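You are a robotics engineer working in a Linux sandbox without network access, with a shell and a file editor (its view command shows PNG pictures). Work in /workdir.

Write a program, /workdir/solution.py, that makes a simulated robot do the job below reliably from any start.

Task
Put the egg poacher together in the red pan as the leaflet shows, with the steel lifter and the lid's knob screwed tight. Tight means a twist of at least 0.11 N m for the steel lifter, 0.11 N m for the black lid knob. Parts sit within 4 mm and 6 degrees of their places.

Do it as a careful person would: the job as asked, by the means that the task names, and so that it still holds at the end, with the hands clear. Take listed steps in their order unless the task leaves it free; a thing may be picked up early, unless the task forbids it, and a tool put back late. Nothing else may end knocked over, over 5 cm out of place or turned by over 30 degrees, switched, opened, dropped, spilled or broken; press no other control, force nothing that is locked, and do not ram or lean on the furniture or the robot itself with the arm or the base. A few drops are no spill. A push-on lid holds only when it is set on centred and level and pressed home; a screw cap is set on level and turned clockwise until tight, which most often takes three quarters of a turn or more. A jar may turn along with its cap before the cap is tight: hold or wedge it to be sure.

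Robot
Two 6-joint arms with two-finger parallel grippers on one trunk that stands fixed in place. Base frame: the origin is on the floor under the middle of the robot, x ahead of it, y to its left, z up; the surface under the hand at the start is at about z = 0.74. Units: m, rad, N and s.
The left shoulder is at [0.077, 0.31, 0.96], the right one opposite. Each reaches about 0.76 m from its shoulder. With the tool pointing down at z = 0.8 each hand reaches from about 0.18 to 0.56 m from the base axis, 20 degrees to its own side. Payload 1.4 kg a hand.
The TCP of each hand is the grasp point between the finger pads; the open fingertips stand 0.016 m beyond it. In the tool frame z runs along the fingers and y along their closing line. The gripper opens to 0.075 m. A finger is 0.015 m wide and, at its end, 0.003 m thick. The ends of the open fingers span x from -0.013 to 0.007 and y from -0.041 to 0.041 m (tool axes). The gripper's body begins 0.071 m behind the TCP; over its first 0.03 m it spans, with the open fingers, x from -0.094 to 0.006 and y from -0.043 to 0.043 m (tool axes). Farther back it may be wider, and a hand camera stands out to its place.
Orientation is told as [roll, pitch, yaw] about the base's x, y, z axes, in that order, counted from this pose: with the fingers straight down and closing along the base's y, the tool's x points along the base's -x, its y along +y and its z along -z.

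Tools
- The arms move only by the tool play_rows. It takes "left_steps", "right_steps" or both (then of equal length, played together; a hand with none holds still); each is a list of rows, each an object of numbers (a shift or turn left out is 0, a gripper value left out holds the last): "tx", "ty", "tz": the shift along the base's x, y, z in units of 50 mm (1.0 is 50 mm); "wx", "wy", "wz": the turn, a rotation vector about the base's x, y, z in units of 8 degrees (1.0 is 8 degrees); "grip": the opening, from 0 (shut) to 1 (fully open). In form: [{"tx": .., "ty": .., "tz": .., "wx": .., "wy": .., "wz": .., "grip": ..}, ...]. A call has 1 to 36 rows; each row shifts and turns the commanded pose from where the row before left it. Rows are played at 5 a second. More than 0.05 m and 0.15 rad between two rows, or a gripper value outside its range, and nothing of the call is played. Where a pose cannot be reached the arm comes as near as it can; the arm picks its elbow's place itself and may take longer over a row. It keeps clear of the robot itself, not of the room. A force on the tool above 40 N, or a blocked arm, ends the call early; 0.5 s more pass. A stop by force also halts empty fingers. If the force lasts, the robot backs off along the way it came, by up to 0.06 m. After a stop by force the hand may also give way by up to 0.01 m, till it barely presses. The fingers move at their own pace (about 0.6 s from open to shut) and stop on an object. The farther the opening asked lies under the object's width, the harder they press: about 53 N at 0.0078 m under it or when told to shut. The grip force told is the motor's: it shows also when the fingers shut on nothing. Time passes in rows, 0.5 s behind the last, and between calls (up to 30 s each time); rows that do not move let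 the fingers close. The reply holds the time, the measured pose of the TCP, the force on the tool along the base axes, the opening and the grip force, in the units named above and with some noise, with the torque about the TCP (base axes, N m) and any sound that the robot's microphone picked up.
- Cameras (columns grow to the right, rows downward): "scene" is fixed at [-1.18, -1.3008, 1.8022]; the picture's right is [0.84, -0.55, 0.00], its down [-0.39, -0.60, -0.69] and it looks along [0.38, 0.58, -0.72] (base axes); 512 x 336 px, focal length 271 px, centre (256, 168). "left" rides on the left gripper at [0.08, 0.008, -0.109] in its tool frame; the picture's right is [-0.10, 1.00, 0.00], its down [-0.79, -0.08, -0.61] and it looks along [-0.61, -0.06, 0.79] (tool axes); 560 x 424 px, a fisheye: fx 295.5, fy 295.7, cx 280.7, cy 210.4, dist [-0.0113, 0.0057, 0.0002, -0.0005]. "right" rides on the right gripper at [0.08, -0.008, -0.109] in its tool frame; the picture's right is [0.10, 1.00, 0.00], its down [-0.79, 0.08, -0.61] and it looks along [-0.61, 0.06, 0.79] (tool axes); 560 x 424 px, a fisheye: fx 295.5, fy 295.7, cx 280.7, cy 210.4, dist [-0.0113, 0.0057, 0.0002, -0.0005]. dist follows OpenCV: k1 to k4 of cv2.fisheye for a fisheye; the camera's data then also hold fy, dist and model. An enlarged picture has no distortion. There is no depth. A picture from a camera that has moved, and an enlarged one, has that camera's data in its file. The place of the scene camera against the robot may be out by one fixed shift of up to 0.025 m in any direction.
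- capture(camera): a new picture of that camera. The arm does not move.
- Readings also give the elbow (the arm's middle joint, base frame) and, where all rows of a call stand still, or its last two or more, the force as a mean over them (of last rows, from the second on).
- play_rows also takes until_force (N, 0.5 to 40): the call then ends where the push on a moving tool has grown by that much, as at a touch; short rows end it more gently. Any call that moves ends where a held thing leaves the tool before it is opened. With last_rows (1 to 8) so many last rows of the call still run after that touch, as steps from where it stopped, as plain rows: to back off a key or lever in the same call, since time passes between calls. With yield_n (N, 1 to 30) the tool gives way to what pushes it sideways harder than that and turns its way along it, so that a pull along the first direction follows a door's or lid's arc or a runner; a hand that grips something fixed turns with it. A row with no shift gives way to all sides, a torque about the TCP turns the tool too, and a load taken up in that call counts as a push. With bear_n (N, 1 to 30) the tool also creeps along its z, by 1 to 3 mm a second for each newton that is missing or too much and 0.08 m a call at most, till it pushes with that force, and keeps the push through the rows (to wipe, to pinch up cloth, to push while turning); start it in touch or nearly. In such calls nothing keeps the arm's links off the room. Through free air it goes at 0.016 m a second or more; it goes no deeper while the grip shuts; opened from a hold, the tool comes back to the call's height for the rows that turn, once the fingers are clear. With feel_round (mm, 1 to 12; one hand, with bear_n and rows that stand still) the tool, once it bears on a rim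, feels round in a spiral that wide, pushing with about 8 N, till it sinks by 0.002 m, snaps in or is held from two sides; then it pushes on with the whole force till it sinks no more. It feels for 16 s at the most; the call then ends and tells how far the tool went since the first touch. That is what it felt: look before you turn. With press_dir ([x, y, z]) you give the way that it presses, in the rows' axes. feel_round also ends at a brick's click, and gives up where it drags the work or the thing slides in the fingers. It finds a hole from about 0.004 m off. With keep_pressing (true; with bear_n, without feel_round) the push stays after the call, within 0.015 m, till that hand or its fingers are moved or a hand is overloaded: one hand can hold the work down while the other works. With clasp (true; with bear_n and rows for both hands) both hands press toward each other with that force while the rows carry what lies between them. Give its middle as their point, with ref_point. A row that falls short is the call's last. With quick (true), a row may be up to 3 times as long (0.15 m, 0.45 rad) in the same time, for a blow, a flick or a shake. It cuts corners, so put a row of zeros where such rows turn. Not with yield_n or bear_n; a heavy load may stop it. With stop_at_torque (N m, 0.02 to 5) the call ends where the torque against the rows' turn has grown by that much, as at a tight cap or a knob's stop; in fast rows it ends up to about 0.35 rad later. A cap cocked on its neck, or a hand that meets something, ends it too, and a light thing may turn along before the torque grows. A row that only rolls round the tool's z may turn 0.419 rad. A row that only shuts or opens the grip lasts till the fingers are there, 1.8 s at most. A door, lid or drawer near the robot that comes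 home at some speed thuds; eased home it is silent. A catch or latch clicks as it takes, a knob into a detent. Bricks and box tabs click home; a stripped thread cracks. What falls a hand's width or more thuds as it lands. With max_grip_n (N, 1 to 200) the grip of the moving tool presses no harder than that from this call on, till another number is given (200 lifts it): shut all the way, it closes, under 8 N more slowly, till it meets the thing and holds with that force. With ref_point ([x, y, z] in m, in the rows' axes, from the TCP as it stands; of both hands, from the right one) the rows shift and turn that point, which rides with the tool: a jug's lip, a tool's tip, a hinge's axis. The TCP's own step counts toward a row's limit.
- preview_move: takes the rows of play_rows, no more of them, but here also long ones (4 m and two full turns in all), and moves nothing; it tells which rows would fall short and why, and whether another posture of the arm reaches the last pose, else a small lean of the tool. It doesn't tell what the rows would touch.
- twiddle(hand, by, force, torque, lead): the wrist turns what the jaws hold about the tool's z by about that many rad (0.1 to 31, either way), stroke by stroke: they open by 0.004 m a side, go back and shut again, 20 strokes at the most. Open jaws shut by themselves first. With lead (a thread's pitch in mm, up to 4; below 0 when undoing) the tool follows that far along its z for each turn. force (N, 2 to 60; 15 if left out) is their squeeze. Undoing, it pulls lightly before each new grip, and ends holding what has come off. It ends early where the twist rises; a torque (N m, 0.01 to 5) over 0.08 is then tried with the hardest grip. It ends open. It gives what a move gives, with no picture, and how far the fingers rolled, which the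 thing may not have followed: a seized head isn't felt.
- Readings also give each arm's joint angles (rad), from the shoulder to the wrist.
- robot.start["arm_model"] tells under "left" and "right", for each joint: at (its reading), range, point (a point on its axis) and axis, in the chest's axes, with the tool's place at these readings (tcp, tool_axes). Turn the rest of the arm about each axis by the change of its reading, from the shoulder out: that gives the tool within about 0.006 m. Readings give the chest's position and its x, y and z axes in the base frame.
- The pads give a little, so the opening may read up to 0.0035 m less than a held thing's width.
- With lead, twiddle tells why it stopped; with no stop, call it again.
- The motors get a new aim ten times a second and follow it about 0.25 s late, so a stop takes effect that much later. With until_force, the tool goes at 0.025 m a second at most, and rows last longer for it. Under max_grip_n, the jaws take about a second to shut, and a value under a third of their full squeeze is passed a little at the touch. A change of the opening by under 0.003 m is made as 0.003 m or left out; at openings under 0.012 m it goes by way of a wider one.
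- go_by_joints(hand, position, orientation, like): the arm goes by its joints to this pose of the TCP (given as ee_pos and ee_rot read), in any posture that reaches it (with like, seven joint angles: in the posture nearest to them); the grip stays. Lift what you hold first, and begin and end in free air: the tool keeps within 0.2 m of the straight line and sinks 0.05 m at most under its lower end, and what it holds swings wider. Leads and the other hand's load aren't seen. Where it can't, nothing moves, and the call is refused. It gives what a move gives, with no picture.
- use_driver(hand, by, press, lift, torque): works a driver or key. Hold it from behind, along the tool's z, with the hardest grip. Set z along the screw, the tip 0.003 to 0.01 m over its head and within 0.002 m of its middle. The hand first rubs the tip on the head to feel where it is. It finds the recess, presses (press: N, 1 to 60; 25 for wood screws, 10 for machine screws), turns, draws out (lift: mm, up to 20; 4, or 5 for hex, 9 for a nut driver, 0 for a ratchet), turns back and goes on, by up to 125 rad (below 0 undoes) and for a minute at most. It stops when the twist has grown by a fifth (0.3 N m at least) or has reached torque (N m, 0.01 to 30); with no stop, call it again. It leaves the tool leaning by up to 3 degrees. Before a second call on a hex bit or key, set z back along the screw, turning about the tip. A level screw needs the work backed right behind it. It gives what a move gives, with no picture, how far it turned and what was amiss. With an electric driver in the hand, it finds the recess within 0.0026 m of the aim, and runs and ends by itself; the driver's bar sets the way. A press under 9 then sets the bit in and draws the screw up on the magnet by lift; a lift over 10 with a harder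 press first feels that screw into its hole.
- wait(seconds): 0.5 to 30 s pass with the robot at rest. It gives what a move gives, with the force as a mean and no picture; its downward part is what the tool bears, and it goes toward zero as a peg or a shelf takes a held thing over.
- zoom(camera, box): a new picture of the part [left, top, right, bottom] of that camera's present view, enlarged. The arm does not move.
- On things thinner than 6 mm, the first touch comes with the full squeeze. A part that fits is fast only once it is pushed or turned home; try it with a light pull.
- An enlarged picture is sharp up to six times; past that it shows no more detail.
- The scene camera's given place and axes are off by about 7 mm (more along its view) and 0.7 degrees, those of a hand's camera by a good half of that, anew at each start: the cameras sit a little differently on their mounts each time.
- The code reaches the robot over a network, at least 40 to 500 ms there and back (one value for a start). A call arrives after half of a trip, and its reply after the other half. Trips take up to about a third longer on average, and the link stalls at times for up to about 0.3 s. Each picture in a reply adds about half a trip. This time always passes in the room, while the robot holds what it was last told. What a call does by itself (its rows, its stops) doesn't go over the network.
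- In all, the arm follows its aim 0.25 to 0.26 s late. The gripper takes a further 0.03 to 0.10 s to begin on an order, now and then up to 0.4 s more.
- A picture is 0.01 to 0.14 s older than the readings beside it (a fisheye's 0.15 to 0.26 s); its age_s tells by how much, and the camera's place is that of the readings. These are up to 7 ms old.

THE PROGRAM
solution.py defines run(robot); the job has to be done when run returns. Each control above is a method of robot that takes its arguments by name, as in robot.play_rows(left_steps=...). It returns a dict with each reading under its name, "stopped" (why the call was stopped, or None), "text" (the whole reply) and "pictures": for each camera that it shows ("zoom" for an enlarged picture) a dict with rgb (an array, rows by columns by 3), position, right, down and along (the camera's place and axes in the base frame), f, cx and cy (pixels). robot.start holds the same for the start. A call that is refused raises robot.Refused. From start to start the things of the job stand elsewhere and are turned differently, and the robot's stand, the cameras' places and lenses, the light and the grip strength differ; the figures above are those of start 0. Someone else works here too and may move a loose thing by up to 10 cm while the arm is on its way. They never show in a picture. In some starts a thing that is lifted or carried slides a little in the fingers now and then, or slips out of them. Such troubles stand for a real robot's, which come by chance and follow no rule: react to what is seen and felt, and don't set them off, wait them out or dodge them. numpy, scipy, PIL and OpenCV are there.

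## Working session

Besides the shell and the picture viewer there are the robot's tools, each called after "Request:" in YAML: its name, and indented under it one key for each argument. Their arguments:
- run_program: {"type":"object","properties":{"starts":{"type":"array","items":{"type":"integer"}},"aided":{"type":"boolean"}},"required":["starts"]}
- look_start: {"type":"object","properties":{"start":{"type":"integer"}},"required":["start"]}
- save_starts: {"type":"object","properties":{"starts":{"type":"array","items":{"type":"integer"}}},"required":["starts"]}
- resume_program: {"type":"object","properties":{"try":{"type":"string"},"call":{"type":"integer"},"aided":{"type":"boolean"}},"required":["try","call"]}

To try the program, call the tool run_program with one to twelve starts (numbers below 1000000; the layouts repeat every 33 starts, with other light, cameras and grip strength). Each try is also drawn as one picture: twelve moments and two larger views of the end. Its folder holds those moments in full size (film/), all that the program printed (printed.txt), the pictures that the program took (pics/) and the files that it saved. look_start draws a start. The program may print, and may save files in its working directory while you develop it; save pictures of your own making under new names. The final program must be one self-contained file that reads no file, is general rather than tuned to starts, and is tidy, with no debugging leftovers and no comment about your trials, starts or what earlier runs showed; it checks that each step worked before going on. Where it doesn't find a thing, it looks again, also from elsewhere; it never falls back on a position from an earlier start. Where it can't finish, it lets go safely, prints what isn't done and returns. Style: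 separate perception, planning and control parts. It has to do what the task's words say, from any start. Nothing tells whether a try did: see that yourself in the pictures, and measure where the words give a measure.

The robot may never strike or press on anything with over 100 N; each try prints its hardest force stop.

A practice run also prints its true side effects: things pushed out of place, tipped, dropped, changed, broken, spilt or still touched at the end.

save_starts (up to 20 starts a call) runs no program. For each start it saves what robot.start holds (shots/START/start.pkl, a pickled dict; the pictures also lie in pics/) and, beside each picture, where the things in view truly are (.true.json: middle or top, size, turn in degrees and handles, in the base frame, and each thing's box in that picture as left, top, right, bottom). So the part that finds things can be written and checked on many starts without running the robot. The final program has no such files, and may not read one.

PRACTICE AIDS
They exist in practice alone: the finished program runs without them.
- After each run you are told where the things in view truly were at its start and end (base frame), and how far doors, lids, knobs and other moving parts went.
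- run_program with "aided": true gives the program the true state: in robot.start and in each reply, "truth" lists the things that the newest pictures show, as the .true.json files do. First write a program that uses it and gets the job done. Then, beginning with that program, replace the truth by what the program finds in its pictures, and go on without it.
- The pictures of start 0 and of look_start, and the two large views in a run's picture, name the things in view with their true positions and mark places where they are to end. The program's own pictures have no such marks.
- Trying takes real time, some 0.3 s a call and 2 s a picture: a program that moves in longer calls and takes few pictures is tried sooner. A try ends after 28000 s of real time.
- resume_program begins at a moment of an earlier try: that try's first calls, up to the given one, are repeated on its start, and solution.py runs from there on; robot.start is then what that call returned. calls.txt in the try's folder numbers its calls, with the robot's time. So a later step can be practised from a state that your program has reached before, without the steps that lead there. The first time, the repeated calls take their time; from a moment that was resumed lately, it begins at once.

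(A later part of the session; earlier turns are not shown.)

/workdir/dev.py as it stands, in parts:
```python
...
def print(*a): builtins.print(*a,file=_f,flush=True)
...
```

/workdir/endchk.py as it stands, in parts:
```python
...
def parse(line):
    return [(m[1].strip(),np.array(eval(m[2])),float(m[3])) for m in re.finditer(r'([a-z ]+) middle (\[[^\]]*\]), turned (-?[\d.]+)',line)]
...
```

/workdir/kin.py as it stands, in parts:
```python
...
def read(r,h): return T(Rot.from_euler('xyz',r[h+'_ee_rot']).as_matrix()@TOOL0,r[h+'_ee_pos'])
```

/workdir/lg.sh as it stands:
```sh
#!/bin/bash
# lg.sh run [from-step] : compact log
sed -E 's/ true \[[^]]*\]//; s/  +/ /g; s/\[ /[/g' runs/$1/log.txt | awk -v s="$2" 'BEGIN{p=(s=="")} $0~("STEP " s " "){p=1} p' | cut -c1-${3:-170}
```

```bash
cd /workdir; ./lg.sh 059_start184 | awk '/STEP 10 /,/STEP 13 /' | grep -v "watch\|refit cup\|refit lid knob" | cut -c1-150 | head -50; echo; echo "pan scores right after the lid is set on, in the logged full runs:"; for r in runs/050_* runs/045_* runs/044_*; do ./lg.sh $(basename $r) 2>/dev/null | awk '/STEP.*put the lid on/{p=1} /STEP.*knob/{p=0} p&&/ down /{d=1} p&&d&&/fit pan/&&!/refit/{printf "%s ", $4; d=0}'; done; echo; ls runs/059_start184/pics | grep zoom | grep png | sed 's/.png//' | sort -n | tr '\n' ' ' | cut -c1-600
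```

```text
[819 1457s] STEP 10 put the lid on m1 cpu 60 mem 385
 refit pan 5 0.77
 placing goal [0.481, 0.143, 0.801] tilt 0 q [0.78 0.95 1.06 0.41 -0.08 -0.04]
 #64 held glass lid s0.76 LOOSE 0.44 moved [0.9 1.6 -3.7 1.5 -1.1 -0. ] y36.0 t1.7 y-55 t2 err [-8.6 5.9 0.5]
 #65 fit pan s0.62 moved [-3.4 1.6 -0.2 0.9 0.3 -0. ] y0.7 t1.0 y-90 t0 err [-8.6 5.6 0. ]
 approached [0.1 0.2 -0.4 -0.3 0.1 -0. ] F [-1.2 -0.4 1.9]
 #66 held glass lid s0.72 moved [0. -0.1 0.1 -0.1 -0. 0. ] y36.0 t0.3 y-55 t0 err [-8.7 5.1 1.7]
 #67 fit pan s0.61 LOOSE 0.51 moved [2.3 1.4 6.5 -0.1 -0.5 -0. ] y0.7 t0.5 y-90 t0 err [-6.8 7.6 6.6]
 approached [0. -0.3 0.3 0.2 -0. -0.3] F [-0.9 -0.2 0.1]
 down -5.5 [-1.4 -3.3 -5. -0.8 0.5 -0.1] F [-0.9 0.2 -1.1]
 #68 held glass lid s0.75 moved [0.2 0.4 -0.1 0.6 -0.4 0. ] y36.2 t1.0 y-55 t1 err [-9. 4.8 1.2]
 #69 fit pan s0.66 moved [-3. -1.7 -2. 0.3 1. 0. ] y0.7 t1.0 y-90 t0 err [-8.9 5.6 4.6]
 placing goal [0.477, 0.144, 0.806] tilt 0 q [0.78 1. 0.93 0.54 -0.08 -0.04]
 #71 held glass lid s0.75 moved [0.1 0.2 -0.2 0.1 0. 0. ] y36.2 t0.2 y-54 t0 err [-7.7 4.2 0.5]
 #72 fit pan s0.72 moved [2.4 -2. -2.4 0.1 -0.2 0.1] y0.8 t0.2 y-90 t0 err [-7.2 3.7 2.2]
 approached [-0.2 -0. 1. -0. 0. 0.2] F [-0.7 0.2 0.3]
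 #73 held glass lid s0.72 moved [-0.2 -0.1 0.3 -0.1 -0.1 -0. ] y36.2 t0.2 y-54 t0 err [-7.5 4.7 1.4]
 #74 fit pan s0.59 moved [-2.7 1.7 0.4 0.7 1.5 -0. ] y0.8 t1.7 y-90 t0 err [-8.8 5. 2.6]
 approached [0.2 -0.1 -0.5 0. -0.1 -0.3] F [-0.2 0.1 0.3]
 down -2.2 [1. -1.2 -1.4 0. -0.1 0.1] F [-0.2 -0.1 1.1]
 #75 fit pan s0.00 moved [0. 0. 0. 0. 0. 0.] y0.8 t0.0 y-90 t0 err [-9.7 5.5 2.6]
Mishap: the pan isn't where it was expected.
[924 1594s] STEP 11 put the lid on m2 cpu 69 mem 385
 refit pan 5 0.71
 refit glass lid 5 0.64
 look_at glass lid left [0.447, 0.151, 0.905] q [-0.39 0.16 2.07 0.16 -0.05 -0.1 ]
 #99 fit pan s0.00 moved [0. 0. 0. 0. 0. 0.] y0.4 t0.0 y-90 t0 err [-6.2 4.3 1.4]
Mishap: the pan isn't where it was expected.
[972 1679s] STEP 12 put the lid on m3 cpu 74 mem 397
 refit pan 5 0.73
 refit glass lid 5 0.7
 look_at glass lid left [0.45, 0.15, 0.904] q [-0.39 0.17 2.07 0.15 -0.05 -0.1 ]
 #123 fit pan s0.00 moved [0. 0. 0. 0. 0. 0.] y0.5 t0.0 y-90 t0 err [-5.1 4.6 1.1]
Mishap: the pan isn't where it was expected.
[1020 1766s] STEP 13 put the lid on m4 cpu 80 mem 398

pan scores right after the lid is set on, in the logged full runs:
s0.82 s0.76 s0.75 s0.76 s0.82 s0.81 s0.79 s0.79 s0.76 s0.78 s0.79 s0.81 s0.80 s0.82 s0.80 s0.60 s0.74 
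582_zoom 585_zoom 653_zoom 655_zoom 656_zoom 658_zoom 659_zoom 711_zoom 741_zoom 771_zoom 800_zoom 830_zoom 852_zoom 853_zoom 855_zoom 859_zoom 861_zoom 876_zoom 903_zoom 904_zoom 914_zoom 915_zoom 941_zoom 942_zoom 945_zoom 946_zoom 956_zoom 957_zoom 982_zoom 1031_zoom 1080_zoom 1129_zoom 1178_zoom 1227_zoom 1276_zoom 1324_zoom 1373_zoom 1422_zoom 
```

```bash
cd /workdir && md5sum solution.py && python3 -c "import ast;ast.parse(open('solution.py').read());print('parses')" && grep -nE "open\(|imread|imwrite|pickle|truth|np\.load|np\.save" solution.py | head
```

```text
1c847ac7be0012b9881c40b078bfa59a  solution.py
parses
```

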